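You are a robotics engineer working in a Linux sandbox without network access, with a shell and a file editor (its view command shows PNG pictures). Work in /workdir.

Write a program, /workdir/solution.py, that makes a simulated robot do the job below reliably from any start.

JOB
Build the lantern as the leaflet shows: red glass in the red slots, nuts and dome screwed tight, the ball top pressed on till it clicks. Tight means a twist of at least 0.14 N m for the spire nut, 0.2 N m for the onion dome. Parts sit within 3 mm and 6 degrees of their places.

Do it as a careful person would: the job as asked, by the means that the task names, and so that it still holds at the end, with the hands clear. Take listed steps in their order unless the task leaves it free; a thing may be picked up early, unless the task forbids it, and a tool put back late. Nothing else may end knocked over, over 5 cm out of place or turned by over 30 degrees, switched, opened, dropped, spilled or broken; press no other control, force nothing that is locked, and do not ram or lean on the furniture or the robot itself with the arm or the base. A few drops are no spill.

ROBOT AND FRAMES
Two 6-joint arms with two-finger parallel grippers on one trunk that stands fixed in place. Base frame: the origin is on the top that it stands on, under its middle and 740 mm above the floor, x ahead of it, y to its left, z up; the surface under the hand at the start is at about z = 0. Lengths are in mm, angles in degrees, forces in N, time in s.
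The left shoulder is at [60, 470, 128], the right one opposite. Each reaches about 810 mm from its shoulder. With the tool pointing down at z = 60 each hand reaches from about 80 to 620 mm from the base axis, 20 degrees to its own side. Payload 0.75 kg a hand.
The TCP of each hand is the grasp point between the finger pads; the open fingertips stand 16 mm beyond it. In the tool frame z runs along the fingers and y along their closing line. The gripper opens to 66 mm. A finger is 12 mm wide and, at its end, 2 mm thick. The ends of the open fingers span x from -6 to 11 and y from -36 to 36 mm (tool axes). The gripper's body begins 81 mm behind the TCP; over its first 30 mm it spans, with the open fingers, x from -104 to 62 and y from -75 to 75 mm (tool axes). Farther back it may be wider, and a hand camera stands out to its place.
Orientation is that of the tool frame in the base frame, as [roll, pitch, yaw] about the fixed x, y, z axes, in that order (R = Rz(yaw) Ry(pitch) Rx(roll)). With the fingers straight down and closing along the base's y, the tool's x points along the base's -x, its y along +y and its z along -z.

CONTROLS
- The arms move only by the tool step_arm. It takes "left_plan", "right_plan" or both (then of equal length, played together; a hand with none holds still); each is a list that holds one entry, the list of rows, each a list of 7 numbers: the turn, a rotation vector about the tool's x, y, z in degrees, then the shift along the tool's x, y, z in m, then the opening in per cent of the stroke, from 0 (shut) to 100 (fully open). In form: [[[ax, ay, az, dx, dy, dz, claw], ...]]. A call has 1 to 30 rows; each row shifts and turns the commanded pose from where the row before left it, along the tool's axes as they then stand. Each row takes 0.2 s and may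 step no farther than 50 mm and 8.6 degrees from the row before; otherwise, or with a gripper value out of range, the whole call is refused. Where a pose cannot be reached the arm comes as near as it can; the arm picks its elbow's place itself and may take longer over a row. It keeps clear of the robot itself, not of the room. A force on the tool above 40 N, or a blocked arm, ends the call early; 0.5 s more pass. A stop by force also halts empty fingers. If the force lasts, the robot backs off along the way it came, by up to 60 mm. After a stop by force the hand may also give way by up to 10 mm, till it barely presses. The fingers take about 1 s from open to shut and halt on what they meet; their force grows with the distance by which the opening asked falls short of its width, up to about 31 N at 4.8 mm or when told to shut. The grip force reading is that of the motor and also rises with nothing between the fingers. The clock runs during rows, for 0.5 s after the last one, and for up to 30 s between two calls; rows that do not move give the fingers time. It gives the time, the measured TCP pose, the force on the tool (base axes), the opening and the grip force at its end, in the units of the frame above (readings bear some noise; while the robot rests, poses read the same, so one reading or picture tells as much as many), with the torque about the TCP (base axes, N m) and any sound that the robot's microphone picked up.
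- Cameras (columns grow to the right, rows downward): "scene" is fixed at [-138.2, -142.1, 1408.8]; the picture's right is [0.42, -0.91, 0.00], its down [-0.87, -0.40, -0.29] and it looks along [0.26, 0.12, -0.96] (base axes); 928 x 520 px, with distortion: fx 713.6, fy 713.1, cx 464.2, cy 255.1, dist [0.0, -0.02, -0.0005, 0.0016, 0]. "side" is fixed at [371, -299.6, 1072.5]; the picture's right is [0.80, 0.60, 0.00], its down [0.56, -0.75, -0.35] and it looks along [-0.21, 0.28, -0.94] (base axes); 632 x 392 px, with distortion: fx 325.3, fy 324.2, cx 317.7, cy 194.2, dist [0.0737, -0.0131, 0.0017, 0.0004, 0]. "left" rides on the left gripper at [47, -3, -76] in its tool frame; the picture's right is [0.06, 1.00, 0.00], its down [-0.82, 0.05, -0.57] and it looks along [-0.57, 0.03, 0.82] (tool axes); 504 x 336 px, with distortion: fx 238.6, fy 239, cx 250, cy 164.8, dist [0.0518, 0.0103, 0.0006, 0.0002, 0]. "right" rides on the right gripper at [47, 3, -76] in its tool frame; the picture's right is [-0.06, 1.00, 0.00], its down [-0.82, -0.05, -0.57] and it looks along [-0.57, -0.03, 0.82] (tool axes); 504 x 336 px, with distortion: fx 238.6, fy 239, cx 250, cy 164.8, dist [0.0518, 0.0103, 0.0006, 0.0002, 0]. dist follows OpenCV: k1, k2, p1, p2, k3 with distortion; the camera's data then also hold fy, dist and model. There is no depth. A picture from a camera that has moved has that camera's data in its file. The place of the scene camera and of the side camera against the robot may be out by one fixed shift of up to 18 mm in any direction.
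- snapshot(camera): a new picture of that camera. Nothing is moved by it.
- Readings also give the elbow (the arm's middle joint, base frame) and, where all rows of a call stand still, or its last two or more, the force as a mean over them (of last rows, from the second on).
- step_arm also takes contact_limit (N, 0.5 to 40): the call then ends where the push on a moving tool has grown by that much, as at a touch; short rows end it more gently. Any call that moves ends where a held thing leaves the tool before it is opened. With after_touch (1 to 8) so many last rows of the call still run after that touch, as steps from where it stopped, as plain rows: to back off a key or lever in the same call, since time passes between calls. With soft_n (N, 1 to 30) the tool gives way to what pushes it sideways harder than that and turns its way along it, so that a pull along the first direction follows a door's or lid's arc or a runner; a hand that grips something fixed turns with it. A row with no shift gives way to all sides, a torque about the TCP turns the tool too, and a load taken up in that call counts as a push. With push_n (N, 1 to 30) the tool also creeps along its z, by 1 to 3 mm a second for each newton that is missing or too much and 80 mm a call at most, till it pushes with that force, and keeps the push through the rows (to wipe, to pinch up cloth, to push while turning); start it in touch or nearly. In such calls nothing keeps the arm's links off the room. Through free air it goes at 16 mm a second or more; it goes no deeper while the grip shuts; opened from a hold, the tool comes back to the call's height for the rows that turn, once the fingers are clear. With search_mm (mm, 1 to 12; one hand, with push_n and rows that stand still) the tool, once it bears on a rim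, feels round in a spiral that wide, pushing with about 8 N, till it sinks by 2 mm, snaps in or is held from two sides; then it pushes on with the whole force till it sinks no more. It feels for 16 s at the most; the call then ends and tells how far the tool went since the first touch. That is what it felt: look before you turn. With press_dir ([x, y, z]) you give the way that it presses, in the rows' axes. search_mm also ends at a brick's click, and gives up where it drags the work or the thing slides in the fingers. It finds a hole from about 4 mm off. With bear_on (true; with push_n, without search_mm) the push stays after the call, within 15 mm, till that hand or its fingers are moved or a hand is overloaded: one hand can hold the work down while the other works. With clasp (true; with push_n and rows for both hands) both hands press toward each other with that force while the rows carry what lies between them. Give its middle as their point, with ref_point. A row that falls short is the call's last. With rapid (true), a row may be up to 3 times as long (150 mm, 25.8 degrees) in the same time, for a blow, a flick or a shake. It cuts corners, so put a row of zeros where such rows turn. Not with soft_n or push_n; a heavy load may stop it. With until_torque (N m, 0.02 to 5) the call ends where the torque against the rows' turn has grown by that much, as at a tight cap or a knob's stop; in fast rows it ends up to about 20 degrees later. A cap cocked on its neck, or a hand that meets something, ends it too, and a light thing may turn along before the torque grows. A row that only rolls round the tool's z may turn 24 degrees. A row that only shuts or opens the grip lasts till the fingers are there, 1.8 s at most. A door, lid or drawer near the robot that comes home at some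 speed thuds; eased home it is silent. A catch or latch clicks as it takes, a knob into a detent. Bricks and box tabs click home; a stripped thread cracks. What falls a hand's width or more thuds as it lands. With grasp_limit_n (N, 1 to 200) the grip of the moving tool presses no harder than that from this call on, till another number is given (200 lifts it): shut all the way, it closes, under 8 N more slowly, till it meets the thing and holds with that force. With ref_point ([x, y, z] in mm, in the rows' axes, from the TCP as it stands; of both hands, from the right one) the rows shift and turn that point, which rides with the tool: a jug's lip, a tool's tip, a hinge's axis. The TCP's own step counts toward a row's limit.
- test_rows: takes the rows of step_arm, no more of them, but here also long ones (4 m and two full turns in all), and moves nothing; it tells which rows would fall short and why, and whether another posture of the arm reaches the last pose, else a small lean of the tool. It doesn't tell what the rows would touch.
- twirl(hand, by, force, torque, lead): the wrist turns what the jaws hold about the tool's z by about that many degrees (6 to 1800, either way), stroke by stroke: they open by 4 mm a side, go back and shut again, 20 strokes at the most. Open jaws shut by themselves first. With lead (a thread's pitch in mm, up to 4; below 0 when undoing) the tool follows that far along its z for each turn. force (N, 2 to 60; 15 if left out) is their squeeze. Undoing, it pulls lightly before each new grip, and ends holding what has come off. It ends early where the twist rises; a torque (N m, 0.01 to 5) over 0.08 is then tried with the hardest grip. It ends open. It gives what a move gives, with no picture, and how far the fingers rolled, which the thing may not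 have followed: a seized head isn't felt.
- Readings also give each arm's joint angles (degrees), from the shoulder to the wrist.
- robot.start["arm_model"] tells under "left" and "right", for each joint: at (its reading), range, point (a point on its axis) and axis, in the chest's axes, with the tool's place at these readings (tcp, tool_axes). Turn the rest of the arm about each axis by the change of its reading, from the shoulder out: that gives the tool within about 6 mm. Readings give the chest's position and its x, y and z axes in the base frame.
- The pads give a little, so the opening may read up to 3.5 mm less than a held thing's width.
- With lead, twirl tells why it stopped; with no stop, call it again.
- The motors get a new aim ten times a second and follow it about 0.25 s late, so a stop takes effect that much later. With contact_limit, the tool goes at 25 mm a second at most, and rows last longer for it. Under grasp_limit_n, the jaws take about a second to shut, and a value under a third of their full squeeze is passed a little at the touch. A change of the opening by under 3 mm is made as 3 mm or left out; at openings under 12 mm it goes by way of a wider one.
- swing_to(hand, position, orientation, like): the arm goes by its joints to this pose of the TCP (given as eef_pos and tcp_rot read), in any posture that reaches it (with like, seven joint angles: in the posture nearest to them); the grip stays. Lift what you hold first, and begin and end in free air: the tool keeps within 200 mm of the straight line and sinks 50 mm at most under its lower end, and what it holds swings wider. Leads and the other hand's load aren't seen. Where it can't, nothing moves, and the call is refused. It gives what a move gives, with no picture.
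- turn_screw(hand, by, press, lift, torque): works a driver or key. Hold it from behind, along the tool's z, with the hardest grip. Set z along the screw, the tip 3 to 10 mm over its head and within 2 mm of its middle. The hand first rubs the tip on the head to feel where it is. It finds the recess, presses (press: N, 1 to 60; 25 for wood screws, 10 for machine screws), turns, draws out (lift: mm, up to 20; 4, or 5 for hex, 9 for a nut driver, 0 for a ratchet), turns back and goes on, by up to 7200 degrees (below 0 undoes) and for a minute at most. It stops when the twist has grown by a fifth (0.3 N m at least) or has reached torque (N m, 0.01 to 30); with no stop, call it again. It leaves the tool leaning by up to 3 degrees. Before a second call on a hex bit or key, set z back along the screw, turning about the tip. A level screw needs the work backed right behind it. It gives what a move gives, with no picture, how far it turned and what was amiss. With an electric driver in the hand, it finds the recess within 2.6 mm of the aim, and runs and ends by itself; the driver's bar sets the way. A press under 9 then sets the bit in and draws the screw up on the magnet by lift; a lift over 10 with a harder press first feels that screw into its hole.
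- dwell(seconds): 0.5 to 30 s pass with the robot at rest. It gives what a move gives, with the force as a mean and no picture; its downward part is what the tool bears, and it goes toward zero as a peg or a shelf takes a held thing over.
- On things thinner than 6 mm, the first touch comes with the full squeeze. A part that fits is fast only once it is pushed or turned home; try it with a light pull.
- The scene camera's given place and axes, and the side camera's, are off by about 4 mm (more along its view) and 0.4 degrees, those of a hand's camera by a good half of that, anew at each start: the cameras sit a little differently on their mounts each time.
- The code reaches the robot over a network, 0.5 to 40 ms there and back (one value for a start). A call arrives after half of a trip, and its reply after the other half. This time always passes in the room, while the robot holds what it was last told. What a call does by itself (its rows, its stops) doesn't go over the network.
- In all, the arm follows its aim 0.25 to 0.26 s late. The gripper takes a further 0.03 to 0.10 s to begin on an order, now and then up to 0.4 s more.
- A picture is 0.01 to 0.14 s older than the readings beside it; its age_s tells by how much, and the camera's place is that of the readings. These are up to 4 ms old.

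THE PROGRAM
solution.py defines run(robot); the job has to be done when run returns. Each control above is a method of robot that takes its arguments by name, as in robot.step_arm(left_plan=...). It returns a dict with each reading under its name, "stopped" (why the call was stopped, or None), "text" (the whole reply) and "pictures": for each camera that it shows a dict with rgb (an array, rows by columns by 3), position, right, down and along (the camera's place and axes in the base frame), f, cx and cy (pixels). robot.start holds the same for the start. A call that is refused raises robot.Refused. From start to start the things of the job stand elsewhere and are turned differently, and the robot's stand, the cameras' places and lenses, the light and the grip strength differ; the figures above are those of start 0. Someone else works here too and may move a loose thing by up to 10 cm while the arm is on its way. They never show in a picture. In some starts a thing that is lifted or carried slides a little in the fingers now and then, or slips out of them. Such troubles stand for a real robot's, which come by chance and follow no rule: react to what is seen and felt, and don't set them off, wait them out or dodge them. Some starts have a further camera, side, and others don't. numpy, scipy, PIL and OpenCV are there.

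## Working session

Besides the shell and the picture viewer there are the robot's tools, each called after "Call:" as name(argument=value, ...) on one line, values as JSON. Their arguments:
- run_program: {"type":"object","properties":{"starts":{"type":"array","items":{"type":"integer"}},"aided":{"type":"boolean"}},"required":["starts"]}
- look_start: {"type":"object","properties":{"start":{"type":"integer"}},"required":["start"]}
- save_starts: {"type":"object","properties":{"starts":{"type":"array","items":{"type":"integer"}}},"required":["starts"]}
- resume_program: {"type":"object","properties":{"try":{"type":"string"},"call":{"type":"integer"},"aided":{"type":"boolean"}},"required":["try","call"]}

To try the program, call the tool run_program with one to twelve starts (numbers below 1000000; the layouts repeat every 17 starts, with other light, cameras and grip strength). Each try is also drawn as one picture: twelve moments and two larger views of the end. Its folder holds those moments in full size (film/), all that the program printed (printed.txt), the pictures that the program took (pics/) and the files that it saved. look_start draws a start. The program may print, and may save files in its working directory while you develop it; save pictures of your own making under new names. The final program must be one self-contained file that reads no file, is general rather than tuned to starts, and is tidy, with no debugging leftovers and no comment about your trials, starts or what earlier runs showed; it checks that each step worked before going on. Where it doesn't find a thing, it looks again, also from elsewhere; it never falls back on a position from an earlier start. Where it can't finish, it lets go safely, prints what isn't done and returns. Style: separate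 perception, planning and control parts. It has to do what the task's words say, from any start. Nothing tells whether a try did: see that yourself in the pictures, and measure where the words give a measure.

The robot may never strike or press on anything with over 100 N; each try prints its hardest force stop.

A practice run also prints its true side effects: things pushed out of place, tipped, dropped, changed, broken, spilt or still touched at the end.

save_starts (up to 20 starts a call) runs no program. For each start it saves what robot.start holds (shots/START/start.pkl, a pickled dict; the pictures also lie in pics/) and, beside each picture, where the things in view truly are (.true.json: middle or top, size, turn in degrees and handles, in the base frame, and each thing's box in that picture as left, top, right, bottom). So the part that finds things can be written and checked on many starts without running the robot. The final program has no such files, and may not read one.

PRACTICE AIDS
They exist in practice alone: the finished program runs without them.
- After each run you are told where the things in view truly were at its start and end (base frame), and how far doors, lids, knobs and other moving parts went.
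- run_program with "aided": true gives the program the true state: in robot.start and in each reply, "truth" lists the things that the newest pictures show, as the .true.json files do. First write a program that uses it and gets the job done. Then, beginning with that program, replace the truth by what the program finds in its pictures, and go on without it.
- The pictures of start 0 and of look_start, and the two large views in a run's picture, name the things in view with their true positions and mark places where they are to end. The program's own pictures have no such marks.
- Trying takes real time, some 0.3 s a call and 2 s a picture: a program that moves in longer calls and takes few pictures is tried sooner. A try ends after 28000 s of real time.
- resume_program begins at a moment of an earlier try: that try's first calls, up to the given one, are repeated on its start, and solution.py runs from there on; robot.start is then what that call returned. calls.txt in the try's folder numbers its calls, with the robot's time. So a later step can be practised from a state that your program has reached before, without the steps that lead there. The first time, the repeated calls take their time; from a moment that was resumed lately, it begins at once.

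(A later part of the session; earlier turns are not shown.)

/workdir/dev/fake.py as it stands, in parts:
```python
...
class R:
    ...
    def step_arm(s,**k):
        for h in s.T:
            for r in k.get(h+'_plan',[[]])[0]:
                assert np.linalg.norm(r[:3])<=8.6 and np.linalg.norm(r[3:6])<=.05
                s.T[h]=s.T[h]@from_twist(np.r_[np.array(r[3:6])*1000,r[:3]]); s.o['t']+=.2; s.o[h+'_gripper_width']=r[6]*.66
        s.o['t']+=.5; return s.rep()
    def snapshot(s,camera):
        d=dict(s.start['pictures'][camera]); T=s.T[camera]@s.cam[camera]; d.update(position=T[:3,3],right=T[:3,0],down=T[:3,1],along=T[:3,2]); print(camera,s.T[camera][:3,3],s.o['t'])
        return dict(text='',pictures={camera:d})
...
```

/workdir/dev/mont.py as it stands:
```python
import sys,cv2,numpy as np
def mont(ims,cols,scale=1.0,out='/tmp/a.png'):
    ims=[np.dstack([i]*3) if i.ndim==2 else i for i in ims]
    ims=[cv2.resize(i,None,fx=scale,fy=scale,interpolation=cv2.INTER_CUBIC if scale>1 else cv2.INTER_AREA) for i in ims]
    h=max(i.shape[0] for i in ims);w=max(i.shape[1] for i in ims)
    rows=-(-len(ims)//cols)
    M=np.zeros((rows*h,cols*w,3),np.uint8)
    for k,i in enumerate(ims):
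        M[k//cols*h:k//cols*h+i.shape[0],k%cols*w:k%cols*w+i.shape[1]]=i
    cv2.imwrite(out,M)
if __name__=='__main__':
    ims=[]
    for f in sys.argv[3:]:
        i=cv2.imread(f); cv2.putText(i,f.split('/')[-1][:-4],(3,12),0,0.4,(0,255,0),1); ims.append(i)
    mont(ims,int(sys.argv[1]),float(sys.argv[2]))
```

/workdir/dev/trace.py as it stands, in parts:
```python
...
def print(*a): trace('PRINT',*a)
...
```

```bash
cd /workdir && cat dev/trace.py dev/state.py dev/t31.py; cat src/c_tracker.py
```

```text
# ---- development tracing ----
import pickle, time as _time
np.set_printoptions(linewidth=220,suppress=True,precision=2)
_T={'t':0,'n':0,'pic':0,'robot':None,'log':[],'views':[]}
def _fmt(a):
    if isinstance(a,(float,np.floating)): return f'{a:.2f}'
    return str(a).replace('np.float64','').replace('np.float32','')
cv2.setNumThreads(1)
_F=open('trace.txt','w'); _print=print
def trace(*a): _print(f"[{_T['n']} {_T['t']:.0f}s]",*map(_fmt,a),file=_F,flush=True)
def print(*a): trace('PRINT',*a)
def _draw(world,view,items,name):
    pic=view.picture; s=2
    im=cv2.resize(cv2.LUT(np.ascontiguousarray(pic.rgb[...,::-1]),(255*(np.arange(256)/255)**.8).astype(np.uint8)),None,fx=s,fy=s)
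    for sh,T,others,col in items:
        for p in Outline(pic,sh,T,others).pixels: cv2.circle(im,tuple(((p+.5)*s*16-8).astype(int)),10,col,-1,cv2.LINE_AA,4)
    cv2.imwrite(name,im,[cv2.IMWRITE_JPEG_QUALITY,85])
def trace_fit(world,view,thing,fit,which=()):
    E=world.relative(thing,view.hand.camera,view); n=getattr(view,'n',0)
    if fit is None: trace('fit',n,thing.kind.name,None)
    else: trace('fit',n,thing.kind.name,'match',fit.match,'n',fit.count,'cost',fit.cost,'d',to_twist(inverse(E)@fit.T),*(['LOOSE'] if which and not which[0] else []))
    o=world.in_view(view,[thing])
    _draw(world,view,[(thing.kind.shape,E,o,(255,0,255))]+([(thing.kind.shape,fit.T,o,(0,255,0))] if fit else []),f"f{n:04d}_{thing.kind.name.replace(' ','_')}.jpg")
def _truth(kind,p):
    key={'socket':'socket','candle':'short candle','column':'lantern column','panel':' panel','roof':'roof','nut':'nut','dome':'onion','ball':'ball','base':'lantern base','column rack':'column board','panel rack':'panel rack','leaflet':'leaflet'}[kind.name]
    ts=[t for t in _T.get('truth',[]) if key in t['name']]
    if not ts: return ''
    t=min(ts,key=lambda t:np.linalg.norm(np.array(t['centre'])-p)); return f"TRUE {t['name']} {t['centre']} yaw {t['yaw']} tilt {t['tilt']} z {t['foot_top_z']}"
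def trace_survey(job):
    W=job.world
    for t in W.things:
        if t.parent is None: p=carry(W.pose(t),t.kind.shape.centre); trace('FOUND',t.kind.name,t.lost,p,heading(W.pose(t)[:,0]),W.pose(t)[2,2])
    for h in W.hands.values(): trace(h.side,W.x[h.index],W.x[h.camera.index])
    trace('walls',W.far_wall,W.right_wall,W.left_edge,'reds',job.red_slots,[W.things.index(p) for p in job.red_panels]); save_state(job.lookout,'found')
def trace_done(job,part):
    W=job.world; p=carry(W.pose(part),part.kind.shape.centre); n=sum(t.fitted for t in W.things)
    trace('DONE',n,part.kind.name,p,_truth(part.kind,p)); save_state(job.lookout,f'done{n}')
def trace_hunt(W,thing,score,match,shares):
    T=W.pose(thing); p=carry(T,thing.kind.shape.centre)
    trace('HUNTED',thing.kind.name,score,'match',match,'shares',[s and round(float(s),2) for s in shares],p,'tilt',np.arccos(T[2,2])/RAD,'head',heading(T[:,2]),_truth(thing.kind,p))
def trace_trouble(job,part,failure):
    W=job.world; p=carry(W.pose(part),part.kind.shape.centre)
    import traceback; trace('TROUBLE',failure,p,[f.name for f in traceback.extract_tb(failure.__traceback__)][2:],_truth(part.kind,p)); save_state(job.lookout,f"trouble{_T['n']}")
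_jinit=Job.__init__
def _jinit2(self,robot): _jinit(self,robot); _T['job']=self
Job.__init__=_jinit2
_init=Lookout.__init__
def _init2(self,robot): _init(self,robot); _T['L']=self
Lookout.__init__=_init2
_travel=Arm.travel
def _travel2(self,T,*a,**k):
    try: return _travel(self,T,*a,**k)
    except Failure as e:
        save_state(_T['L'],f"noway{_T['n']}",T=T,side=self.side); raise
Arm.travel=_travel2
_view=Arm.view
def _view2(self):
    v=_view(self); v.n=_T['n']; _T['views'].append((v.n,self.side,[(v.joints[h],v.widths[h]) for h in self.world.hands.values()])); return v
Arm.view=_view2
class _Spy:
    def __init__(s,r): s._r=r; s.start=r.start; s.Refused=r.Refused
    def __getattr__(s,name):
        f=getattr(s._r,name)
        def g(**k):
            o=f(**k); _T['n']+=1; _T['t']=o.get('t',_T['t']); _T['last']=o
            if name!='snapshot': _T['log'].append((_T['n'],name,k,{a:b for a,b in o.items() if a not in('pictures','truth')}))
            if 'truth' in o: _T['truth']=o['truth']
            odd=[l for l in o['text'].split('\n') if l.split(':')[0] not in _KEYS and 'mean force' not in l and 'joints allow' not in l and 'stops so far' not in l] if name!='snapshot' else []
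            if odd: trace('REPLY',name,' | '.join(odd))
            return o
        return g
_KEYS={'t','chest position','chest axes'}|{h+'_'+k for h in('left','right') for k in('eef_pos','tcp_rot','force','wrist_torque','gripper_width','grip_force','joint angles','elbow')}
_run=run
def run(robot):
    t0=_time.time()
    try: _run(_Spy(robot))
    except Exception:
        import traceback; print(''.join(traceback.format_exc().splitlines(True)[-12:]))
    finally:
        if 'L' in _T: save_state(_T['L'],'end')
        pickle.dump(_T['log'],open('log.pkl','wb')); pickle.dump(_T['views'],open('views.pkl','wb')); import resource; trace('real',_time.time()-t0,'cpu',_time.process_time(),'MB',resource.getrusage(0).ru_maxrss//1024)
        L=open('trace.txt').read().split('\n'); _print('troubles',sum('TROUBLE' in l for l in L),'|',L[-4][:100],'|',L[-2])


def save_state(L,name,**extra):
    W=L.world; nodes=[None]+list(W.hands.values())+W.things
    d=dict(x=W.x,P=W.P,things=[(t.kind.name,nodes.index(t.parent),t.rest,t.lost) for t in W.things],places=[t.place and (t.place.rest,t.place.entry,t.place.aside,t.place.stop) for t in W.things],walls=(W.far_wall,W.right_wall,W.left_edge),
           qs=[(h.q,h.width) for h in W.hands.values()],cams=[h.camera.rest for h in W.hands.values()],kin=[h.kinematics.__dict__ for h in W.hands.values()],arms=[(a.command,a.opening,a.trim) for a in L.arms],extra=extra,n=_T['n'],fitted=[t.fitted for t in W.things])
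    if 'job' in _T: d['reds']=(_T['job'].red_slots,[W.things.index(p) for p in _T['job'].red_panels])
    pickle.dump(d,open(f'state_{name}.pkl','wb')); trace('CHECKPOINT',name,'call',_T['n'])
def load_state(robot,path):
    d=pickle.load(open(path,'rb')); s=int(path.split('start')[1].split('/')[0].split('_')[0].split('.')[0])
    L=Lookout.__new__(Lookout); W=L.world=World(pickle.load(open(f'/workdir/shots/{s%17}/start.pkl','rb')))
    kinds={k.name:k for k in globals().values() if isinstance(k,Kind)}
    for t in d['things']: W.add(kinds[t[0]])
    nodes=[None]+list(W.hands.values())+W.things
    for t,(_,p,r,l) in zip(W.things,d['things']): t.parent,t.rest,t.lost=nodes[p],r,l
    for t,p in zip(W.things,d.get('places',[])): t.place=p and Place(t.parent,*p)
    for t,f in zip(W.things,d.get('fitted',[])): t.fitted=f
    W.x,W.P=d['x'],d['P']; W.far_wall,W.right_wall,W.left_edge=(*d['walls'],535)[:3]
    for h,c,k in zip(W.hands.values(),d['cams'],d['kin']):
        h.camera.rest=c; h.kinematics.__dict__.update(k)
        if robot and 'left_eef_pos' in robot.start: h.read(robot.start)
    if not robot:
        for h,(q,w) in zip(W.hands.values(),d.get('qs',[])): h.q,h.width=q,w
    if not robot: robot=type('R',(),{'start':{'left_eef_pos':0}})
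    L.arms=[Arm(robot,W,s) for s in('left','right')]
    for a,(c,o,t) in zip(L.arms,d['arms']): a.command,a.opening,a.trim=c,o,t
    if robot and 'left_eef_pos' not in robot.start: L.arms[0].note(robot.dwell(seconds=0.5))
    for a in L.arms: a.relax()
    _T['n']=d['n']; _T['L']=L
    return L,d['extra']
def load_job(robot,path):
    L,ex=load_state(robot,path); d=pickle.load(open(path,'rb')); W=L.world
    J=Job.__new__(Job); J.lookout,J.world=L,W; J.handler=Handler(L); J.fastener=Fastener(J.handler); J.base,J.leaflet=W.things[:2]; J.racks=W.things[2:4]
    J.red_slots,J.red_panels=d['reds'][0],[W.things[i] for i in d['reds'][1]]; _T['job']=J
    J.fit_all=lambda parts,places: Job.fit_all(J,parts,[q for q in places if not any(p.fitted and p.place.host is q.host and np.allclose(p.place.rest,q.rest) for p in parts)])
    return J
import sys; sys.path.insert(0,'/workdir/dev')
exec(open('/workdir/dev/lib.py').read()); exec(open('/workdir/src/z_job.py').read())
def plot(W,name):
    im=np.full((820,1200,3),255,np.uint8)
    px=lambda p:(int(600-p[1]),int(780-p[0]))
    for t in W.present():
        for p in carry(W.pose(t),t.kind.shape.cloud): cv2.circle(im,px(p),1,(0,0,255) if t.kind is NUT else (120,120,120),-1)
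        if t.kind is NUT: cv2.line(im,px(W.pose(t)[:3,3]),px(carry(W.pose(t),(0,0,45))),(255,0,0),1)
    for sh,T in W.fixtures:
        for p in carry(T,sh.cloud): cv2.circle(im,px(p),1,(0,0,0),-1)
    cv2.putText(im,name,(10,30),0,1,(0,0,0),2)
    return im
if __name__=='__main__':
  ims=[]
  for s in (17,24,26):
    J=load_job(None,f'/workdir/runs/020_start{s}/state_end.pkl'); W=J.world
    for n in J.parts(NUT): T=W.pose(n); print(s,n.fitted,T[:3,3],T[:3,2])
    ims.append(plot(W,str(s)))
  mont(ims,2,0.65)

# ======================================================================================
# Perception: fitting shapes to pictures
# ======================================================================================

class Picture:
    """A camera picture with its lens model, its table mask and its edge maps."""

    def __init__(self, data):
        self.rgb = np.asarray(data["rgb"], np.uint8)
        self.height, self.width = self.rgb.shape[:2]
        self.focal = np.array([data["f"], data.get("fy", data["f"])])
        self.middle = np.array([data["cx"], data["cy"]])
        self.dist = np.array(data.get("dist", [0] * 5), float)
        blueness, _, light = self.colours()
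        level = max(np.median(blueness[blueness > 0.06]), 0.09) if np.any(blueness > 0.06) else 0.15
        self.table = np.clip((blueness / level - 0.25) / 0.45, 0, 1).astype(np.float32)
        table_light = np.median(light[self.table > 0.7]) if np.any(self.table > 0.7) else 80
        self.robot = (self.table < 0.5) & (blueness > -0.06) & (light < 0.8 * table_light)

    def colours(self):
        """Maps of how blue, how red and how light the picture is."""
        red, green, blue = np.moveaxis(cv2.GaussianBlur(self.rgb.astype(np.float32), (0, 0), 0.8), 2, 0)
        total = red + green + blue + 20
        return (blue - red) / total, (red - 2 * green + blue) / total, total / 3

    @lru_cache(maxsize=3)
    def gradient(self):
        smooth = cv2.GaussianBlur(self.rgb.astype(np.float32), (0, 0), 0.6)
        return np.dstack([cv2.Scharr(smooth, -1, 1, 0), cv2.Scharr(smooth, -1, 0, 1)]) / 32

    def project(self, points):
        x, y = (points[:, :2] / np.maximum(points[:, 2:], 1)).T
        k1, k2, p1, p2, _ = self.dist
        r2 = x * x + y * y
        scale = 1 + np.minimum(r2, 3) * (k1 + k2 * np.minimum(r2, 3))
        return np.c_[x * scale + 2 * p1 * x * y + p2 * (r2 + 2 * x * x),
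                     y * scale + 2 * p2 * x * y + p1 * (r2 + 2 * y * y)] * self.focal + self.middle

    def rays(self, pixels):
        """The directions of the pixels, with a depth of 1."""
        pixels = np.asarray(pixels, float).reshape(-1, 2)
        rays = np.c_[(pixels - self.middle) / self.focal, np.ones(len(pixels))]
        for _ in range(6):
            rays[:, :2] += 0.85 * (pixels - self.project(rays)) / self.focal
        return rays

    def inside(self, pixels, margin=3):
        return np.all((pixels >= margin) & (pixels <= (self.width - 1 - margin, self.height - 1 - margin)), axis=-1)

    @lru_cache(maxsize=8)
    def edge_map(self, blur=0.0):
        """Per pixel: the edge strength with its doubled direction (2), and the table mask's slope (2)."""
        if blur:
            return cv2.GaussianBlur(self.edge_map(), (0, 0), blur) * np.float32(np.hypot(1, blur))
        gx, gy = self.gradient()[..., :3], self.gradient()[..., 3:]
        a, b = np.einsum("ijk,ijk->ij", gx - gy, gx + gy), 2 * np.einsum("ijk,ijk->ij", gx, gy)
        strength = np.sqrt(np.hypot(a, b)) + 1e-3
        gain = 1 / (strength * (strength + 14))
        return np.dstack([a * gain, b * gain, cv2.Scharr(self.table, -1, 1, 0) / 16, cv2.Scharr(self.table, -1, 0, 1) / 16])


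def sample(image, pixels):
    """Bilinear values of an image at a 2-D array of pixels."""
    pixels = pixels.astype(np.float32)
    return cv2.remap(image, pixels[..., 0], pixels[..., 1], cv2.INTER_LINEAR)


def covered(others, ends, reach=1.0, shrink=0.0):
    """Which rays from the camera to the ends meet one of the (shape, pose in the camera) pairs."""
    result = np.zeros(len(ends), bool)
    for shape, T in others:
        back = inverse(T)
        result |= shape.hit(back[:3, 3], carry(back, ends), reach, shrink)
    return result


class Outline:
    """The visible edge points of a shape at a pose in the camera, and how they move with a twist of it."""

    def __init__(self, picture, shape, T, others, spacing=3.0):
        self.picture = picture
        eye = inverse(T)[:3, 3]
        rows = shape.edge_samples(eye, spacing / picture.focal[0])
        points = carry(T, rows[:, :3])
        keep = (points[:, 2] > 20) & picture.inside(picture.project(points))
        rows, points = rows[keep], points[keep]
        keep = ~shape.hit(eye, rows[:, :3], 0.997, 0.25) & ~covered(others, points, 0.99, -0.6)
        rows, points = rows[keep], points[keep]
        self.local, self.weight = rows[:, :3], rows[:, 10]
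        self.pixels = picture.project(points)
        along = unit(picture.project(points + 0.1 * rows[:, 3:6] @ T[:3, :3].T) - self.pixels)
        out = picture.project(points + 0.1 * rows[:, 6:9] @ T[:3, :3].T) - self.pixels
        normals = along[:, ::-1] * (1, -1)
        self.normals = normals * np.where(np.sum(normals * out, axis=1) < 0, -1, 1)[:, None]
        beside = picture.rays(self.pixels + 2.5 * self.normals)
        self.on_table = (rows[:, 9] > 0) & ~covered([(shape, T)] + others, beside, 2000)
        self.motion = np.stack([(picture.project(carry(T @ from_twist(step), self.local)) - self.pixels) / 0.01
                                for step in 0.01 * np.eye(6)], axis=2)

    def scores(self, twists, blur):
        """How well the edge points lie on edges of the picture after each of the twists."""
        pick = slice(None, None, max(1, len(self.local) // 250))
        pixels = self.pixels[pick] + np.tensordot(twists, self.motion[pick], (1, 2))
        nx, ny = self.normals[pick].T
        table = 1.5 * self.on_table[pick]
        wanted = np.c_[nx * nx - ny * ny, 2 * nx * ny, nx * table, ny * table] * self.weight[pick, None]
        found = sample(self.picture.edge_map(blur), pixels)
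        return found.reshape(len(twists), -1) @ wanted.ravel().astype(np.float32) / self.weight[pick].sum()

    def candidates(self, reach=4.0, step=0.5):
        """For each point, the offsets along its normal at which the picture has an edge, and their strengths."""
        offsets = np.arange(-reach - step, reach + 1.5 * step, step)
        along = self.normals[:, None, ::-1] * (1, -1)
        pixels = self.pixels[:, None] + offsets[None, :, None] * self.normals[:, None]
        gradient = sum(sample(self.picture.gradient(), pixels + k * along) for k in (-1, 0, 1)) / 3
        across, lengthwise = [np.linalg.norm(gradient[..., :3] * d[..., :1] + gradient[..., 3:] * d[..., 1:], axis=2)
                              for d in (self.normals[:, None], along)]
        left, middle, right = across[:, :-2], across[:, 1:-1], across[:, 2:]
        peak = (middle >= left) & (middle > right)
        places = offsets[1:-1] + step * np.clip((left - right) / (2 * (left + right - 2 * middle) - 1e-6), -0.5, 0.5)
        strength = np.maximum(middle - lengthwise[:, 1:-1] - 2, 0)
        strength = strength / (strength + 10)
        outer, inner = [sample(self.picture.table, pixels[:, 1:-1] + k * self.normals[:, None]) for k in (2, -1.5)]
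        strength *= np.where(self.on_table[:, None], 0.35 + 1.3 * np.clip(outer - inner, 0, 1), 1)
        return places, strength * peak


class Fit:
    """A shape's pose in the camera, the information that the picture gave on it, and how well it matches."""

    def __init__(self, T, information, match, count, cost):
        self.T, self.information, self.match, self.count, self.cost = T, information, match, count, cost


def rough_twists(outline, covariance, rng, keep=3):
    """The twists, drawn from the covariance and then bred, that bring the outline best onto edges."""
    root = np.linalg.cholesky(covariance)
    spread = np.sqrt(np.mean(np.sum((outline.motion @ root) ** 2, axis=(1, 2))))
    blur = next(b for b in (1.0, 2.0, 4.0) if spread < 3 * b or b == 4.0)
    draws, step = 1.3 * rng.standard_normal((2000 if spread > 2 else 300, 6)), 0.45
    draws[0] = 0
    while True:
        for _ in range(2):
            merit = outline.scores(draws @ root.T, blur) - 0.004 * np.sum(draws ** 2, axis=1)
            best = draws[np.argsort(-merit)[:25]]
            draws = np.vstack([best, np.repeat(best, 20, axis=0) + step * rng.standard_normal((500, 6))])
            step *= 0.7
        if blur == 1.0:
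            break
        blur /= 2
    chosen = []
    for twist in best @ root.T:
        if all(np.abs(outline.motion @ (twist - other)).mean() > 0.8 for other in chosen):
            chosen.append(twist)
    return chosen[:keep]


def refine(picture, shape, expected, covariance, others, twist):
    """Pulls the outline onto the nearest edges, starting at expected @ twist."""
    stiffness = np.linalg.inv(covariance)
    for widths in ((2.0, 1.5, 1.2, 1.0), (1.0, 0.8, 0.7, 0.7)):
        outline = Outline(picture, shape, expected @ from_twist(twist), others)
        count = len(outline.local)
        if count < 8:
            return None
        places, strengths = outline.candidates()
        slopes = np.einsum("ni,nij->nj", outline.normals, outline.motion)
        trust = outline.weight * min(1.0, (30 / count) ** 0.7) / 0.5 ** 2
        change = np.zeros(6)
        for width in widths:
            shares = strengths * np.exp(-0.5 * ((places - (slopes @ change)[:, None]) / width) ** 2)
            support = shares.sum(axis=1)
            targets = np.sum(shares * places, axis=1) / (support + 1e-9)
            weights = trust * support / (support + 0.2)
            information = slopes.T @ (slopes * weights[:, None])
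            change = np.linalg.solve(information + stiffness, slopes.T @ (weights * targets) - stiffness @ twist)
        twist = to_twist(from_twist(twist) @ from_twist(change))
    match = np.average(np.minimum(shares.max(axis=1) / 0.5, 1), weights=outline.weight)
    return Fit(expected @ from_twist(twist), information, match, count, twist @ stiffness @ twist)


def locate(picture, shape, expected, covariance, others):
    """Fits a shape near its expected pose in the camera; the covariance is that of a twist in its own axes."""
    covariance = covariance + 1e-4 * np.eye(6)
    outline = Outline(picture, shape, expected, others)
    if len(outline.local) < 8:
        return None
    starts = rough_twists(outline, covariance, np.random.default_rng(0))
    fits = [refine(picture, shape, expected, covariance, others, twist) for twist in starts]
    return max((f for f in fits if f), key=lambda f: f.match - 0.003 * f.cost, default=None)
```

```bash
cd /workdir && sed -n 395,565p runs/025_start43/trace.txt | grep -vE "settle|^\[.*sink" | cut -c1-190
```

```text
[372 542s] DONE 8 column [205.63 101.83  63.06] TRUE lantern column [210.0, 100.0, 64.0] yaw -91.0 tilt 0 z [16.0, 112.0]
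[372 542s] CHECKPOINT done8 call 372
[372 542s] move panel left 2.61 tilt 0.00 grip 83 2.40 9 direct True [177.12  -5.49  16.26]
[374 545s] fit 374 panel rack match 0.84 n 189 cost 0.49 d [-0.21  0.37  0.07  0.04  0.05  0.07]
[374 545s] fit 374 panel match 0.66 n 101 cost 10.75 d [-0.53  0.98  0.12  2.11 -0.04  4.19]
[377 547s] fit 377 panel rack match 0.72 n 188 cost 0.89 d [ 0.23 -0.08 -0.16 -0.02 -0.01  0.06]
[377 547s] fit 377 panel match 0.69 n 91 cost 1.00 d [ 0.28 -0.37  0.   -0.1   0.07  0.76]
[381 551s] gripped panel 1.50 31.00 [4.0, -2.9, 7.9]
[382 552s] lifted 1.30 [314.42 199.32  43.29]
[386 558s] fit 386 base match 0.73 n 456 cost 1.30 d [-0.63  0.21 -0.17  0.03  0.1  -0.04]
[386 558s] fit 386 panel match 0.92 n 79 cost 2.15 d [-0.68 -0.39  0.23  0.07  0.22 -0.18]
[386 558s] held 1.30 [-0.65 -0.24  0.2   0.03  0.22 -0.12]
[389 560s] fit 389 base match 0.73 n 380 cost 2.10 d [ 0.44 -0.19 -0.01 -0.01 -0.02 -0.01]
[389 560s] fit 389 panel match 0.71 n 62 cost 5.80 d [-0.81 -0.21  1.83  0.    0.73  0.06]
[389 560s] held 1.30 [-1.47 -0.34  1.81  0.03  0.94 -0.08]
[399 569s] fit 399 base match 0.74 n 404 cost 2.83 d [-0.14 -0.17  0.56 -0.02 -0.01 -0.01]
[399 569s] fit 399 panel match 0.90 n 83 cost 2.36 d [ 0.72  0.13 -0.68  0.26  0.36 -0.58]
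[399 569s] placed panel [ 0.65  0.12 -0.64  0.26  0.36 -0.54]
[399 569s] DONE 9 panel [176.19  -4.98  62.61] TRUE red glass panel [180.0, -7.0, 63.0] yaw -31.0 tilt 0 z [16.0, 110.0]
[399 569s] CHECKPOINT done9 call 399
[399 569s] move panel left 2.70 tilt 0.00 grip 83 2.40 9 direct True [258.88  39.63  16.62]
[401 572s] fit 401 panel rack match 0.49 n 356 cost 23.18 d [-13.11   4.11   0.5   -0.05   0.15  -4.32] LOOSE
[401 572s] fit 401 panel match 0.58 n 104 cost 6.57 d [-1.15 -0.74  0.2   5.53  0.2   0.22]
[404 575s] fit 404 panel rack match 0.43 n 300 cost 3.71 d [ 0.01  0.09  0.71 -0.06  0.11 -0.07]
[404 575s] fit 404 panel match 0.81 n 135 cost 9.29 d [ 1.91  0.26  0.52 -0.08  0.83 -0.26]
[407 578s] gripped panel 1.50 30.60 [0.6, -2.1, 5.0]
[408 579s] lifted 1.50 [300.58 234.9   46.51]
[412 585s] fit 412 base match 0.60 n 343 cost 1.71 d [ 0.61 -0.5  -0.3  -0.08 -0.07  0.07]
[412 585s] fit 412 panel match 0.83 n 82 cost 8.01 d [ 2.04 -0.49  2.15 -0.01 -1.25 -0.26]
[412 585s] held 1.50 [ 2.02 -0.34  1.89 -0.03 -1.24 -0.2 ]
[415 587s] fit 415 base match 0.65 n 295 cost 1.57 d [ 0.17  0.16  0.29 -0.07  0.    0.02]
[415 587s] fit 415 panel match 0.77 n 63 cost 0.53 d [ 0.42 -0.12  0.29  0.03 -0.2  -0.02]
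[415 587s] held 1.50 [ 2.42 -0.38  2.16 -0.02 -1.44 -0.21]
[427 596s] fit 427 base match 0.66 n 330 cost 0.82 d [ 0.04 -0.06  0.3  -0.04 -0.    0.05]
[427 596s] fit 427 panel match 0.75 n 86 cost 2.72 d [-0.06  0.02  0.58 -0.1  -0.06 -0.83]
[427 596s] placed panel [-0.01  0.02  0.55 -0.1  -0.06 -0.77]
[427 596s] DONE 10 panel [258.54  39.87  64.15] TRUE pierced brass panel [263.0, 36.0, 63.0] yaw -91.0 tilt 0 z [16.0, 110.0]
[427 596s] CHECKPOINT done10 call 427
[427 596s] move panel left 2.95 tilt 0.00 grip 83 2.40 9 direct True [178.81  88.08  16.33]
[429 600s] fit 429 panel rack match 0.56 n 392 cost 3.09 d [-2.2   0.4   0.8  -0.13  0.06 -0.79] LOOSE
[429 600s] fit 429 panel match 0.69 n 105 cost 22.15 d [ 3.58  1.03  0.05  7.48  0.94 -0.08]
[432 602s] fit 432 panel rack match 0.52 n 401 cost 2.11 d [-0.07  0.05  0.63 -0.08  0.01  0.06]
[432 602s] fit 432 panel match 0.82 n 120 cost 6.09 d [ 0.23  1.18 -0.21  0.4  -0.82 -0.24]
[436 606s] gripped panel 1.50 30.90 [-4.9, 1.7, 1.0]
[437 607s] lifted 1.50 [295.13 284.86  45.17]
[441 614s] fit 441 base match 0.70 n 416 cost 4.13 d [ 0.7  -0.85 -0.55 -0.07 -0.19  0.02]
[441 614s] fit 441 panel match 0.81 n 78 cost 6.24 d [ 0.18 -0.44 -0.48  0.01  0.97 -0.1 ]
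[441 614s] held 1.50 [ 0.08 -0.31 -0.43 -0.01  0.94 -0.08]
[444 617s] fit 444 base match 0.71 n 336 cost 1.03 d [-0.05 -0.1   0.22 -0.04 -0.06 -0.03]
[444 617s] fit 444 panel match 0.68 n 66 cost 1.03 d [ 0.68 -0.08  0.55  0.05 -0.24 -0.04]
[444 617s] held 1.50 [ 0.73 -0.32  0.05  0.01  0.7  -0.1 ]
[452 624s] fit 452 base match 0.71 n 342 cost 2.46 d [-0.16  0.    0.46 -0.05 -0.02  0.04]
[452 624s] fit 452 panel match 0.80 n 58 cost 0.35 d [ 0.25 -0.13 -0.74  0.1   0.07  0.05]
[452 624s] placed panel [ 0.24 -0.12 -0.7   0.1   0.07  0.05]
[452 624s] DONE 11 panel [179.12  87.85  62.61] TRUE pierced brass panel [183.0, 86.0, 63.0] yaw -151.0 tilt 0 z [16.0, 110.0]
[452 624s] CHECKPOINT done11 call 452
[452 624s] move panel left 2.99 tilt 0.00 grip 83 2.40 9 direct True [231.27  -6.34  16.43]
[454 629s] fit 454 panel rack match 0.53 n 459 cost 1.47 d [-0.61 -0.81  0.27 -0.12  0.05  0.02]
[454 629s] fit 454 panel match 0.51 n 106 cost 12.92 d [ 2.2   0.55 -0.41  7.41  0.15  0.67]
[457 631s] fit 457 panel rack match 0.46 n 374 cost 6.09 d [-0.59  0.11  0.69 -0.02  0.02 -0.05]
[457 631s] fit 457 panel match 0.80 n 133 cost 13.50 d [ 2.24  0.9  -0.09  0.45  0.51 -0.72]
[464 637s] gripped panel 1.50 31.00 [8.5, -5.1, 1.5]
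[465 638s] lifted 1.50 [293.55 334.59  45.73]
[469 646s] fit 469 base match 0.71 n 322 cost 3.96 d [ 0.23 -0.96  0.1  -0.21  0.03 -0.02]
[469 646s] fit 469 panel match 0.76 n 80 cost 9.02 d [ 1.07 -0.42  0.88 -0.    0.74 -0.12]
[469 646s] held 1.50 [ 0.93 -0.29  0.77 -0.02  0.71 -0.1 ]
[472 648s] fit 472 base match 0.75 n 230 cost 1.89 d [ 0.4   0.02  0.1  -0.01  0.03 -0.02]
[472 648s] fit 472 panel match 0.62 n 64 cost 1.29 d [-0.04 -0.11  0.54 -0.    0.22  0.15]
[472 648s] held 1.50 [ 0.86 -0.36  1.25 -0.03  0.92  0.02]
[483 657s] fit 483 base match 0.73 n 269 cost 2.28 d [-0.31  0.3   0.11  0.03  0.05  0.05]
[483 657s] fit 483 panel match 0.82 n 84 cost 5.24 d [ 0.47  0.62 -1.33 -1.38  0.19 -0.06]
[483 657s] placed panel [ 0.44  0.58 -1.26 -1.36  0.19 -0.06]
[483 657s] DONE 12 panel [230.77  -4.34  62.15] TRUE pierced brass panel [236.0, -7.0, 63.0] yaw -151.0 tilt 2 z [16.0, 110.0]
[483 657s] CHECKPOINT done12 call 483
[483 657s] move panel left 2.97 tilt 0.00 grip 83 2.40 9 direct True [151.19  41.97  16.13]
[485 662s] fit 485 panel rack match 0.58 n 417 cost 0.81 d [-2.31  1.27 -0.07 -0.01 -0.01  0.43] LOOSE
[485 662s] fit 485 panel None
[485 662s] PRINT Trouble: the panel is not where it was.
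[485 662s] TROUBLE the panel is not where it was [296.17 380.56  59.65] ['take', 'observe_loose'] TRUE red glass panel [299.0, 190.0, 69.0] yaw -29.0 tilt 8 z [22.0, 115.0]
[485 662s] CHECKPOINT trouble485 call 485
[490 668s] fit 488 panel rack match 0.50 n 506 cost 1.58 d [ 1.06 -0.59 -0.17 -0.06 -0.1   0.78]
[490 668s] fit 490 panel rack match 0.35 n 587 cost 10.78 d [ 3.26 -0.27  0.93  0.07  0.1  -0.52]
[496 675s] fit 496 base match 0.64 n 128 cost 0.34 d [-0.28  0.19  0.04  0.03  0.01 -0.08]
[496 675s] fit 492 column rack match 0.98 n 134 cost 0.66 d [ 0.12  0.17  0.03  0.   -0.03  0.18]
[496 675s] fit 494 column rack match 0.99 n 162 cost 1.61 d [-0.17  0.55  0.11  0.08 -0.02  0.05]
[496 675s] fit 496 column rack match 0.76 n 89 cost 1.11 d [ 0.32  0.2   0.2   0.   -0.02 -0.1 ]
[496 675s] big panel rack 0.75 [302.7  209.13]
[496 675s] fit 492 panel rack match 0.79 n 275 cost 1.11 d [-1.15  1.73  0.18  0.03  0.04 -1.67]
[496 675s] fit 496 panel rack match 0.54 n 436 cost 23.36 d [-0.94 -0.81  1.42 -0.03 -0.13 -0.23]
[496 675s] fit 494 panel rack match 0.71 n 261 cost 12.62 d [-0.35  1.17  0.03  0.16 -0.08 -0.28]
[500 681s] fit 498 panel match 0.46 n 78 cost 8.61 d [ 2.66 -0.85 -0.17  2.29  0.44  0.59]
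[500 681s] fit 500 panel match 0.07 n 87 cost 3.62 d [ 1.14  0.69 -2.35 -0.06 -0.72  0.21]
[506 690s] fit 502 column rack match 0.77 n 169 cost 1.67 d [ 0.24 -0.07 -0.49  0.05 -0.08  0.13]
[506 690s] fit 504 column rack match 1.00 n 102 cost 2.38 d [-0.42 -0.53 -0.4  -0.    0.09 -0.15]
[506 690s] fit 502 panel rack match 0.87 n 152 cost 0.32 d [-0.19  0.09  0.   -0.07  0.05  0.04]
[506 690s] fit 504 panel rack match 0.70 n 97 cost 3.16 d [-0.25  0.58  0.59  0.08 -0.04 -0.12]
[506 690s] fit 506 panel rack match 0.78 n 118 cost 1.50 d [-2.04 -4.98  0.06  0.    0.08  0.98] LOOSE
[506 690s] hunt panel 288.39 [279.29 314.66  16.34] [-0.07 -0.98  0.16]
[512 704s] fit 508 panel match 0.81 n 66 cost 22.58 d [ 6.63  0.63 -3.86  1.44 -0.27  0.76]
[512 704s] fit 510 panel match 0.45 n 76 cost 7.78 d [ 0.35 -1.59  0.21 -3.08 -0.59  1.06]
[512 704s] fit 512 panel match 0.60 n 92 cost 4.95 d [ 0.27  0.4  -0.45 -0.23  0.14  1.75]
[512 704s] HUNTED panel 630.20 match 0.60 shares [None, None, None] [285.48 279.76  13.74] tilt 87.23 head -89.05 TRUE red glass panel [299.0, 190.0, 69.0] yaw -29.0 tilt 8 z [22.0, 115.0]
[512 704s] PRINT no arm can bring this panel to that place
[512 704s] move panel left 2.75 tilt 0.00 grip 83 2.40 9 direct True [150.82  41.53  16.08]
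```

```bash
cd /workdir && export OMP_NUM_THREADS=1 && cd runs/025_start43 && python3 ../../dev/mont.py 3 0.5 f0374_panel_rack.jpg f0401_panel_rack.jpg f0429_panel_rack.jpg f0454_panel_rack.jpg f0485_panel_rack.jpg f0488_panel_rack.jpg f0492_panel_rack.jpg f0494_panel_rack.jpg f0496_panel_rack.jpg; cat printed.txt | tail -5; ls | grep -v jpg
```

```text
troubles 3 | [605 863s] PRINT Not fitted: panel, roof, dome, ball, nut, nut, nut | [605 863s] real 1103.91 cpu 158.04 MB 251
calls.txt
film
film.png
log.pkl
pics
printed.txt
solution.py
state_done1.pkl
state_done10.pkl
state_done11.pkl
state_done12.pkl
state_done13.pkl
state_done2.pkl
state_done3.pkl
state_done4.pkl
state_done5.pkl
state_done6.pkl
state_done7.pkl
state_done8.pkl
state_done9.pkl
state_end.pkl
state_found.pkl
state_trouble157.pkl
state_trouble485.pkl
state_trouble520.pkl
trace.txt
views.pkl
```

View /tmp/a.png

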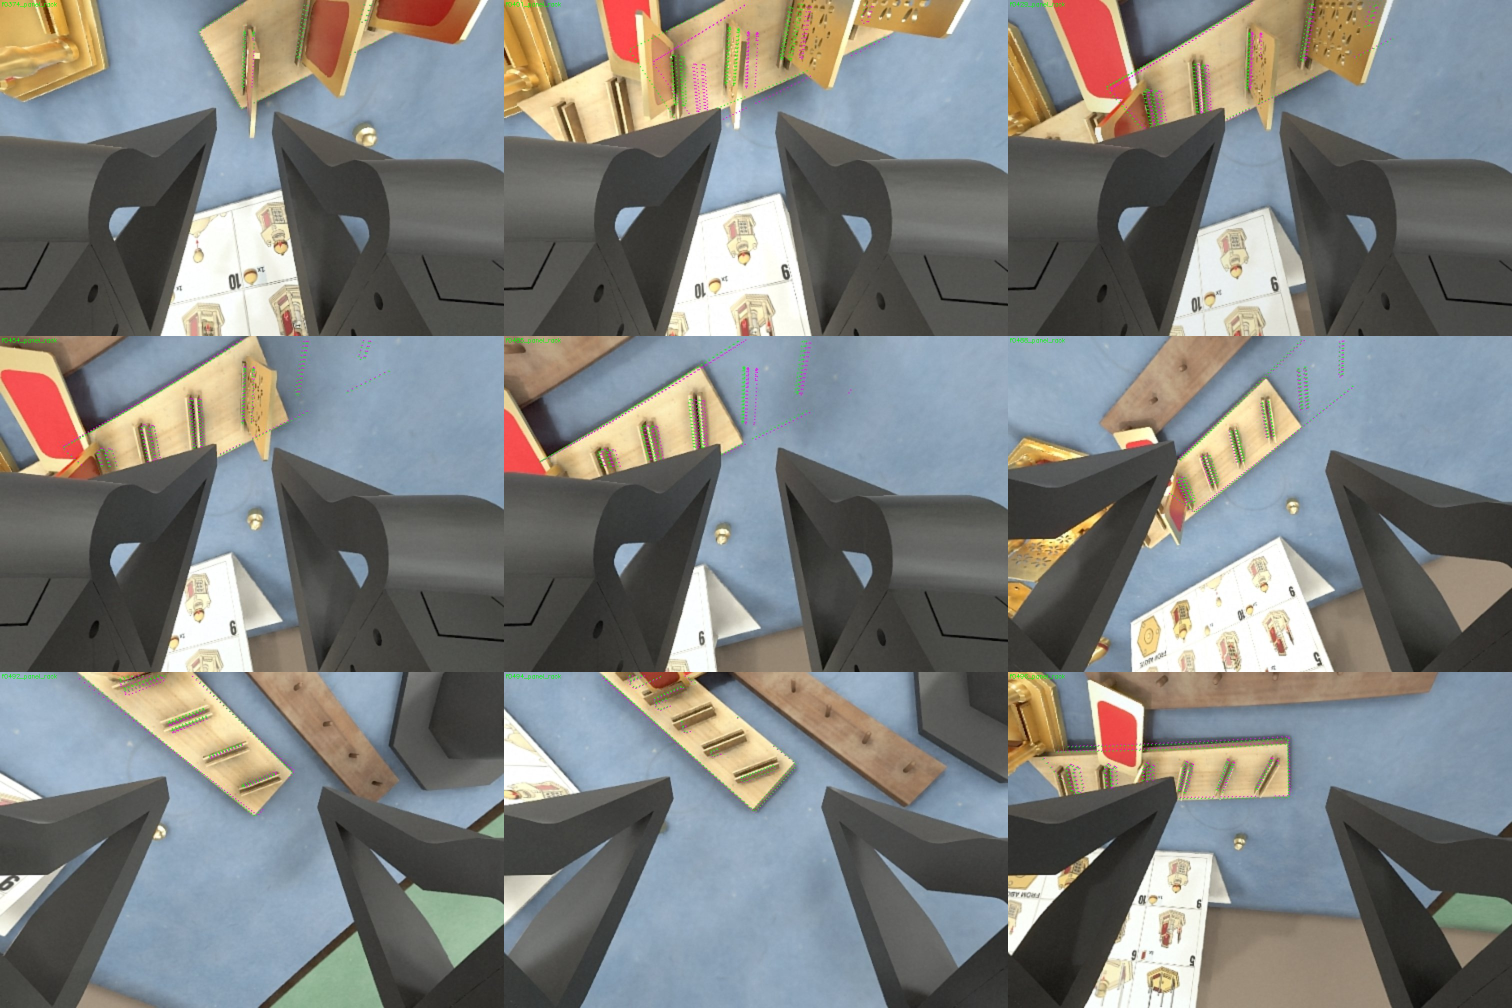

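```bash
cd /workdir && export OMP_NUM_THREADS=1 && python3 - <<'E'
import pickle,numpy as np
np.set_printoptions(suppress=True,precision=1,linewidth=200)
L=pickle.load(open('runs/025_start43/log.pkl','rb'))
for n,name,k,o in L:
    if 370<=n<=403:
        side='left' if 'left_plan' in k else 'right' if 'right_plan' in k else k.get('hand')
        rows=k.get(side+'_plan',[[]])[0]
        print(n,name,side,len(rows),o['t'],o[side+'_eef_pos'],o[side+'_tcp_rot'],o[side+'_force'],o[side+'_gripper_width'],o.get('heard'),o['stopped'])
E
cd runs/025_start43; ls pics | grep -E "^3[7-9]|^40"; ls film
```

```text
370 step_arm left 3 540.6 [205.5, 93.9, 114.0] [-177.0, 2.4, 121.8] [1.5, -3.1, 4.3] 27.7 None None
371 step_arm left 4 541.9 [204.2, 94.1, 158.0] [-176.9, 2.4, 121.4] [0.3, 1.9, -8.6] 27.7 None None
373 step_arm left 8 544.6 [319.5, 188.5, 144.4] [-176.8, 0.5, 157.5] [11.7, -12.0, 3.4] 24.9 None None
375 step_arm left 5 546.3 [320.0, 191.5, 119.5] [-174.7, 0.2, 162.1] [1.0, -2.0, 6.6] 24.9 None None
376 step_arm left 2 547.2 [320.3, 193.7, 110.7] [-174.7, 0.1, 162.6] [2.2, -3.4, 6.3] 24.9 None None
378 step_arm left 1 548.3 [320.0, 194.4, 106.1] [-174.6, 0.3, 162.9] [1.2, -1.2, 4.9] 24.9 None None
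379 step_arm left 1 549.0 [320.6, 195.1, 102.3] [-175.2, 0.0, 163.5] [0.3, 1.4, 5.3] 24.9 None None
380 step_arm left 1 549.7 [319.7, 194.2, 101.7] [-175.0, -0.2, 163.2] [-3.0, 3.3, 2.7] 24.9 None None
381 step_arm left 2 551.0 [320.9, 192.6, 101.5] [-174.9, 0.5, 162.5] [4.0, -2.9, 7.9] 1.5 None None
382 step_arm left 3 552.2 [319.9, 193.8, 132.4] [-175.3, 0.0, 161.4] [-0.2, 1.0, -12.3] 1.3 None None
383 step_arm left 15 556.0 [164.1, -35.1, 149.4] [-176.9, -0.3, 150.3] [1.9, -6.3, 6.9] 1.3 None None
384 step_arm left 4 557.3 [172.3, -24.0, 131.0] [-177.2, -0.5, 150.3] [5.0, -24.8, 4.0] 1.3 None None
385 step_arm left 1 558.0 [172.4, -23.4, 127.7] [-177.1, -0.6, 150.5] [5.4, -24.9, 3.2] 1.3 None None
387 step_arm left 1 559.2 [171.9, -21.9, 123.0] [-177.2, -0.9, 151.3] [1.4, -3.8, 1.0] 1.3 None None
388 step_arm left 3 560.3 [177.2, -12.8, 126.9] [-176.8, -0.8, 151.3] [6.0, -24.0, 3.0] 1.3 None None
390 step_arm left 1 561.5 [177.7, -12.7, 124.2] [-176.8, -1.1, 151.2] [0.8, -2.2, 5.5] 1.3 None None
391 step_arm left 1 562.2 [178.0, -13.6, 119.7] [-176.7, -1.4, 151.3] [1.6, -4.6, 6.5] 1.3 None None
392 step_arm left 1 562.9 [178.8, -13.9, 116.0] [-176.9, -1.3, 151.1] [1.8, -4.9, 6.2] 1.3 None None
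393 step_arm left 1 563.6 [178.7, -13.7, 115.7] [-176.9, -1.3, 150.7] [0.3, -2.0, 2.0] 1.3 None None
394 step_arm left 1 564.3 [178.1, -13.0, 115.0] [-176.9, -1.5, 150.7] [2.1, -11.8, 3.5] 1.3 None None
395 step_arm left 3 565.4 [178.7, -12.2, 107.1] [-176.9, -1.3, 150.9] [0.7, -2.7, 4.6] 1.3 None None
396 step_arm left 2 566.4 [178.6, -12.4, 103.9] [-176.9, -1.2, 150.9] [2.0, -7.6, 11.2] 1.3 None None
397 step_arm left 3 567.5 [178.4, -12.3, 102.1] [-177.0, -1.3, 150.9] [0.8, -5.1, 4.5] 14.3 None None
398 step_arm left 4 568.8 [178.0, -12.8, 144.3] [-177.1, -1.4, 150.5] [-1.0, 3.6, -10.3] 14.3 None None
400 step_arm left 11 572.0 [313.9, 238.7, 146.9] [-177.0, 0.9, 157.8] [9.5, -10.3, 2.0] 24.2 None None
402 step_arm left 5 573.8 [312.1, 234.0, 120.5] [-171.6, 1.2, 154.5] [1.9, -2.8, 6.8] 24.2 None None
403 step_arm left 2 574.7 [312.0, 233.8, 110.9] [-171.5, 1.2, 154.6] [2.1, -2.2, 6.5] 24.2 None None
370_left.json
370_left.png
381_left.json
381_left.png
383_left.json
383_left.png
386_left.json
386_left.png
394_left.json
394_left.png
00_0s.png
01_25s.png
02_70s.png
03_100s.png
04_145s.png
05_184s.png
06_283s.png
07_360s.png
08_447s.png
09_552s.png
10_764s.png
11_863s.png
```

```bash
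cd /workdir && export OMP_NUM_THREADS=1 && cd runs/025_start43 && ls pics | wc -l && python3 ../../dev/mont.py 3 0.5 f0377_panel_rack.jpg f0386_base.jpg f0389_base.jpg f0399_base.jpg f0401_panel.jpg f0404_panel.jpg && cp /tmp/a.png /tmp/b.png && python3 ../../dev/mont.py 2 0.8 film/09_552s.png film/10_764s.png; sed -n 378,392p calls.txt | cut -c1-150
```

```text
304
378 548.3 s step_arm
379 549.0 s step_arm
380 549.7 s step_arm
381 551.0 s step_arm
382 552.2 s step_arm
383 556.0 s step_arm
384 557.3 s step_arm
385 558.0 s step_arm
386 558.0 s snapshot
387 559.2 s step_arm
388 560.3 s step_arm
389 560.3 s snapshot
390 561.5 s step_arm
391 562.2 s step_arm
392 562.9 s step_arm
```

View /tmp/b.png

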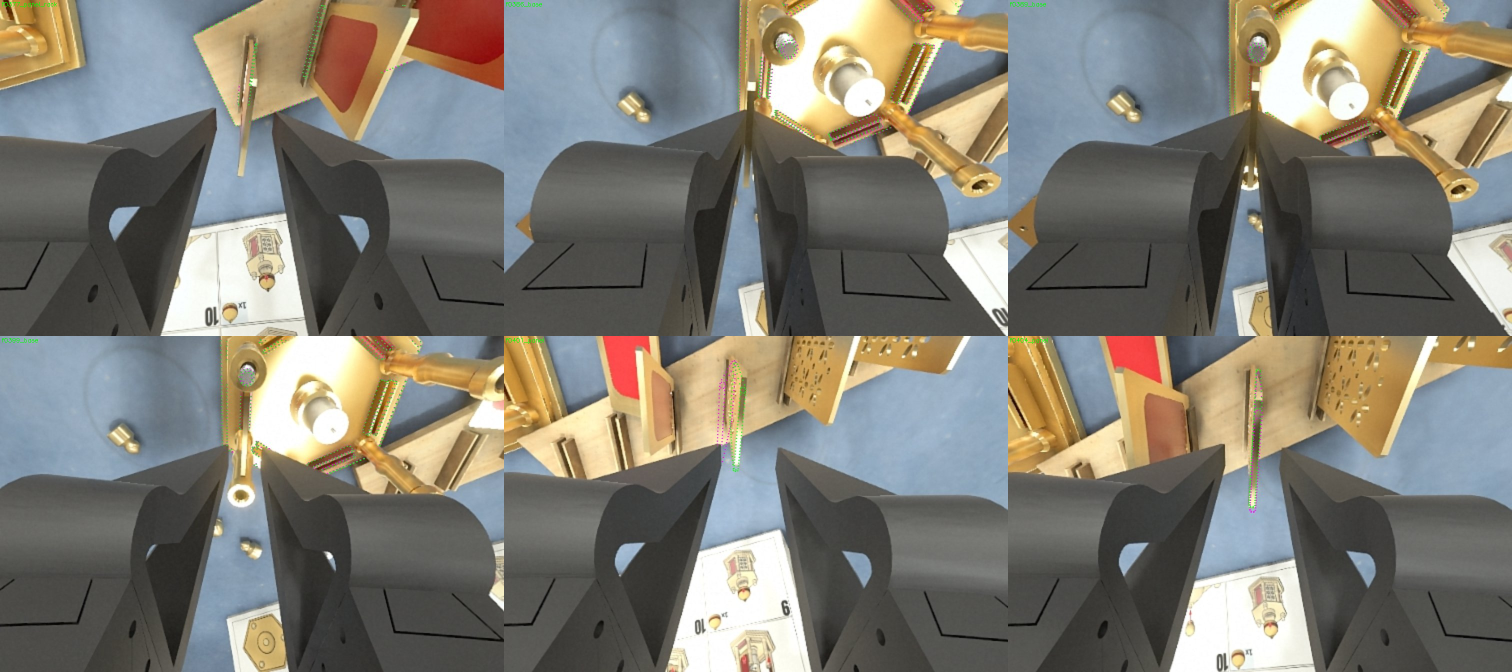

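View /tmp/a.png

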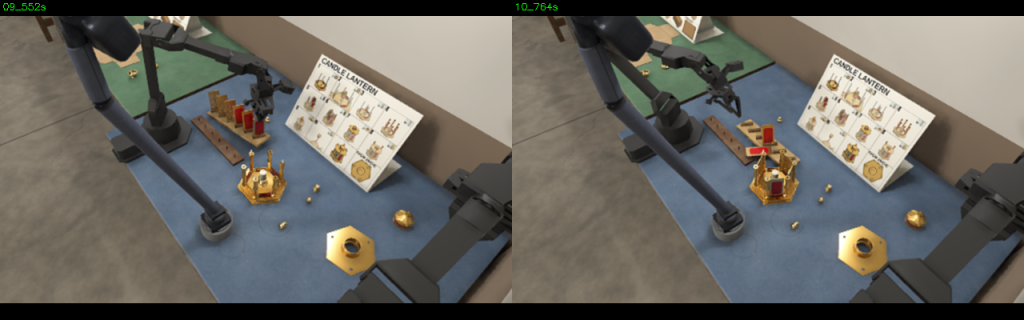

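```bash
cd /workdir && export OMP_NUM_THREADS=1 && cp solution.py /tmp/solution_traced.py && python3 - <<'E'
import pickle
L=pickle.load(open('runs/025_start43/log.pkl','rb'))
rows=[k for n,name,k,o in L if n==383][0]['left_plan'][0]
for r in rows: print(r)
open('solution.py','w').write(f'''
import numpy as np, cv2
ROWS={rows!r}
def run(robot):
    def shot(k):
        for c in ('left','scene'):
            o=robot.snapshot(camera=c); cv2.imwrite(f'x{{k:02d}}_{{c}}.png',np.asarray(o['pictures'][c]['rgb'])[...,::-1])
        print(k,o.get('left_eef_pos'),[(t['name'],t['centre'],t['tilt'],t['foot_top_z']) for t in o.get('truth',[]) if 'rack' in t['name'] or 'red' in t['name']])
    shot(0)
    for k in range(0,len(ROWS),2):
        o=robot.step_arm(left_plan=[ROWS[k:k+2]]); print(o['left_eef_pos'],o['left_force'],o.get('heard')); shot(k+2)
''')
E
```

```text
[-0.53, 0.53, 1.0, 0.0001, -0.001, -0.0208, 0.0]
[-0.04, 0.01, 0.24, 0.0007, -0.0015, -0.025, 0.0]
[-0.03, 0.28, 1.42, -0.0078, -0.0351, -0.0006, 0.0]
[0.87, -1.22, 1.49, -0.003, -0.0359, -0.0119, 0.0]
[1.04, -1.12, 1.45, 0.0002, -0.0365, -0.0111, 0.0]
[1.19, -1.02, 1.41, 0.0036, -0.0368, -0.010199999999999999, 0.0]
[1.34, -0.9, 1.36, 0.006900000000000001, -0.0366, -0.0094, 0.0]
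[1.49, -0.77, 1.31, 0.0103, -0.0361, -0.0086, 0.0]
[1.63, -0.64, 1.26, 0.0136, -0.0352, -0.0079, 0.0]
[1.74, -0.48, 1.21, 0.016800000000000002, -0.034, -0.0073, 0.0]
[-2.86, 2.69, -0.26, 0.0038, 0.0060999999999999995, 0.0394, 0.0]
[-2.56, 2.38, -0.22, 0.0034, 0.0056, 0.0348, 0.0]
[-2.56, 2.38, -0.23, 0.0039, 0.0062, 0.0348, 0.0]
[-1.92, 1.78, -0.18, 0.0031, 0.0048, 0.0259, 0.0]
[-0.65, 0.59, -0.06, 0.001, 0.0016, 0.0087, 0.0]
```

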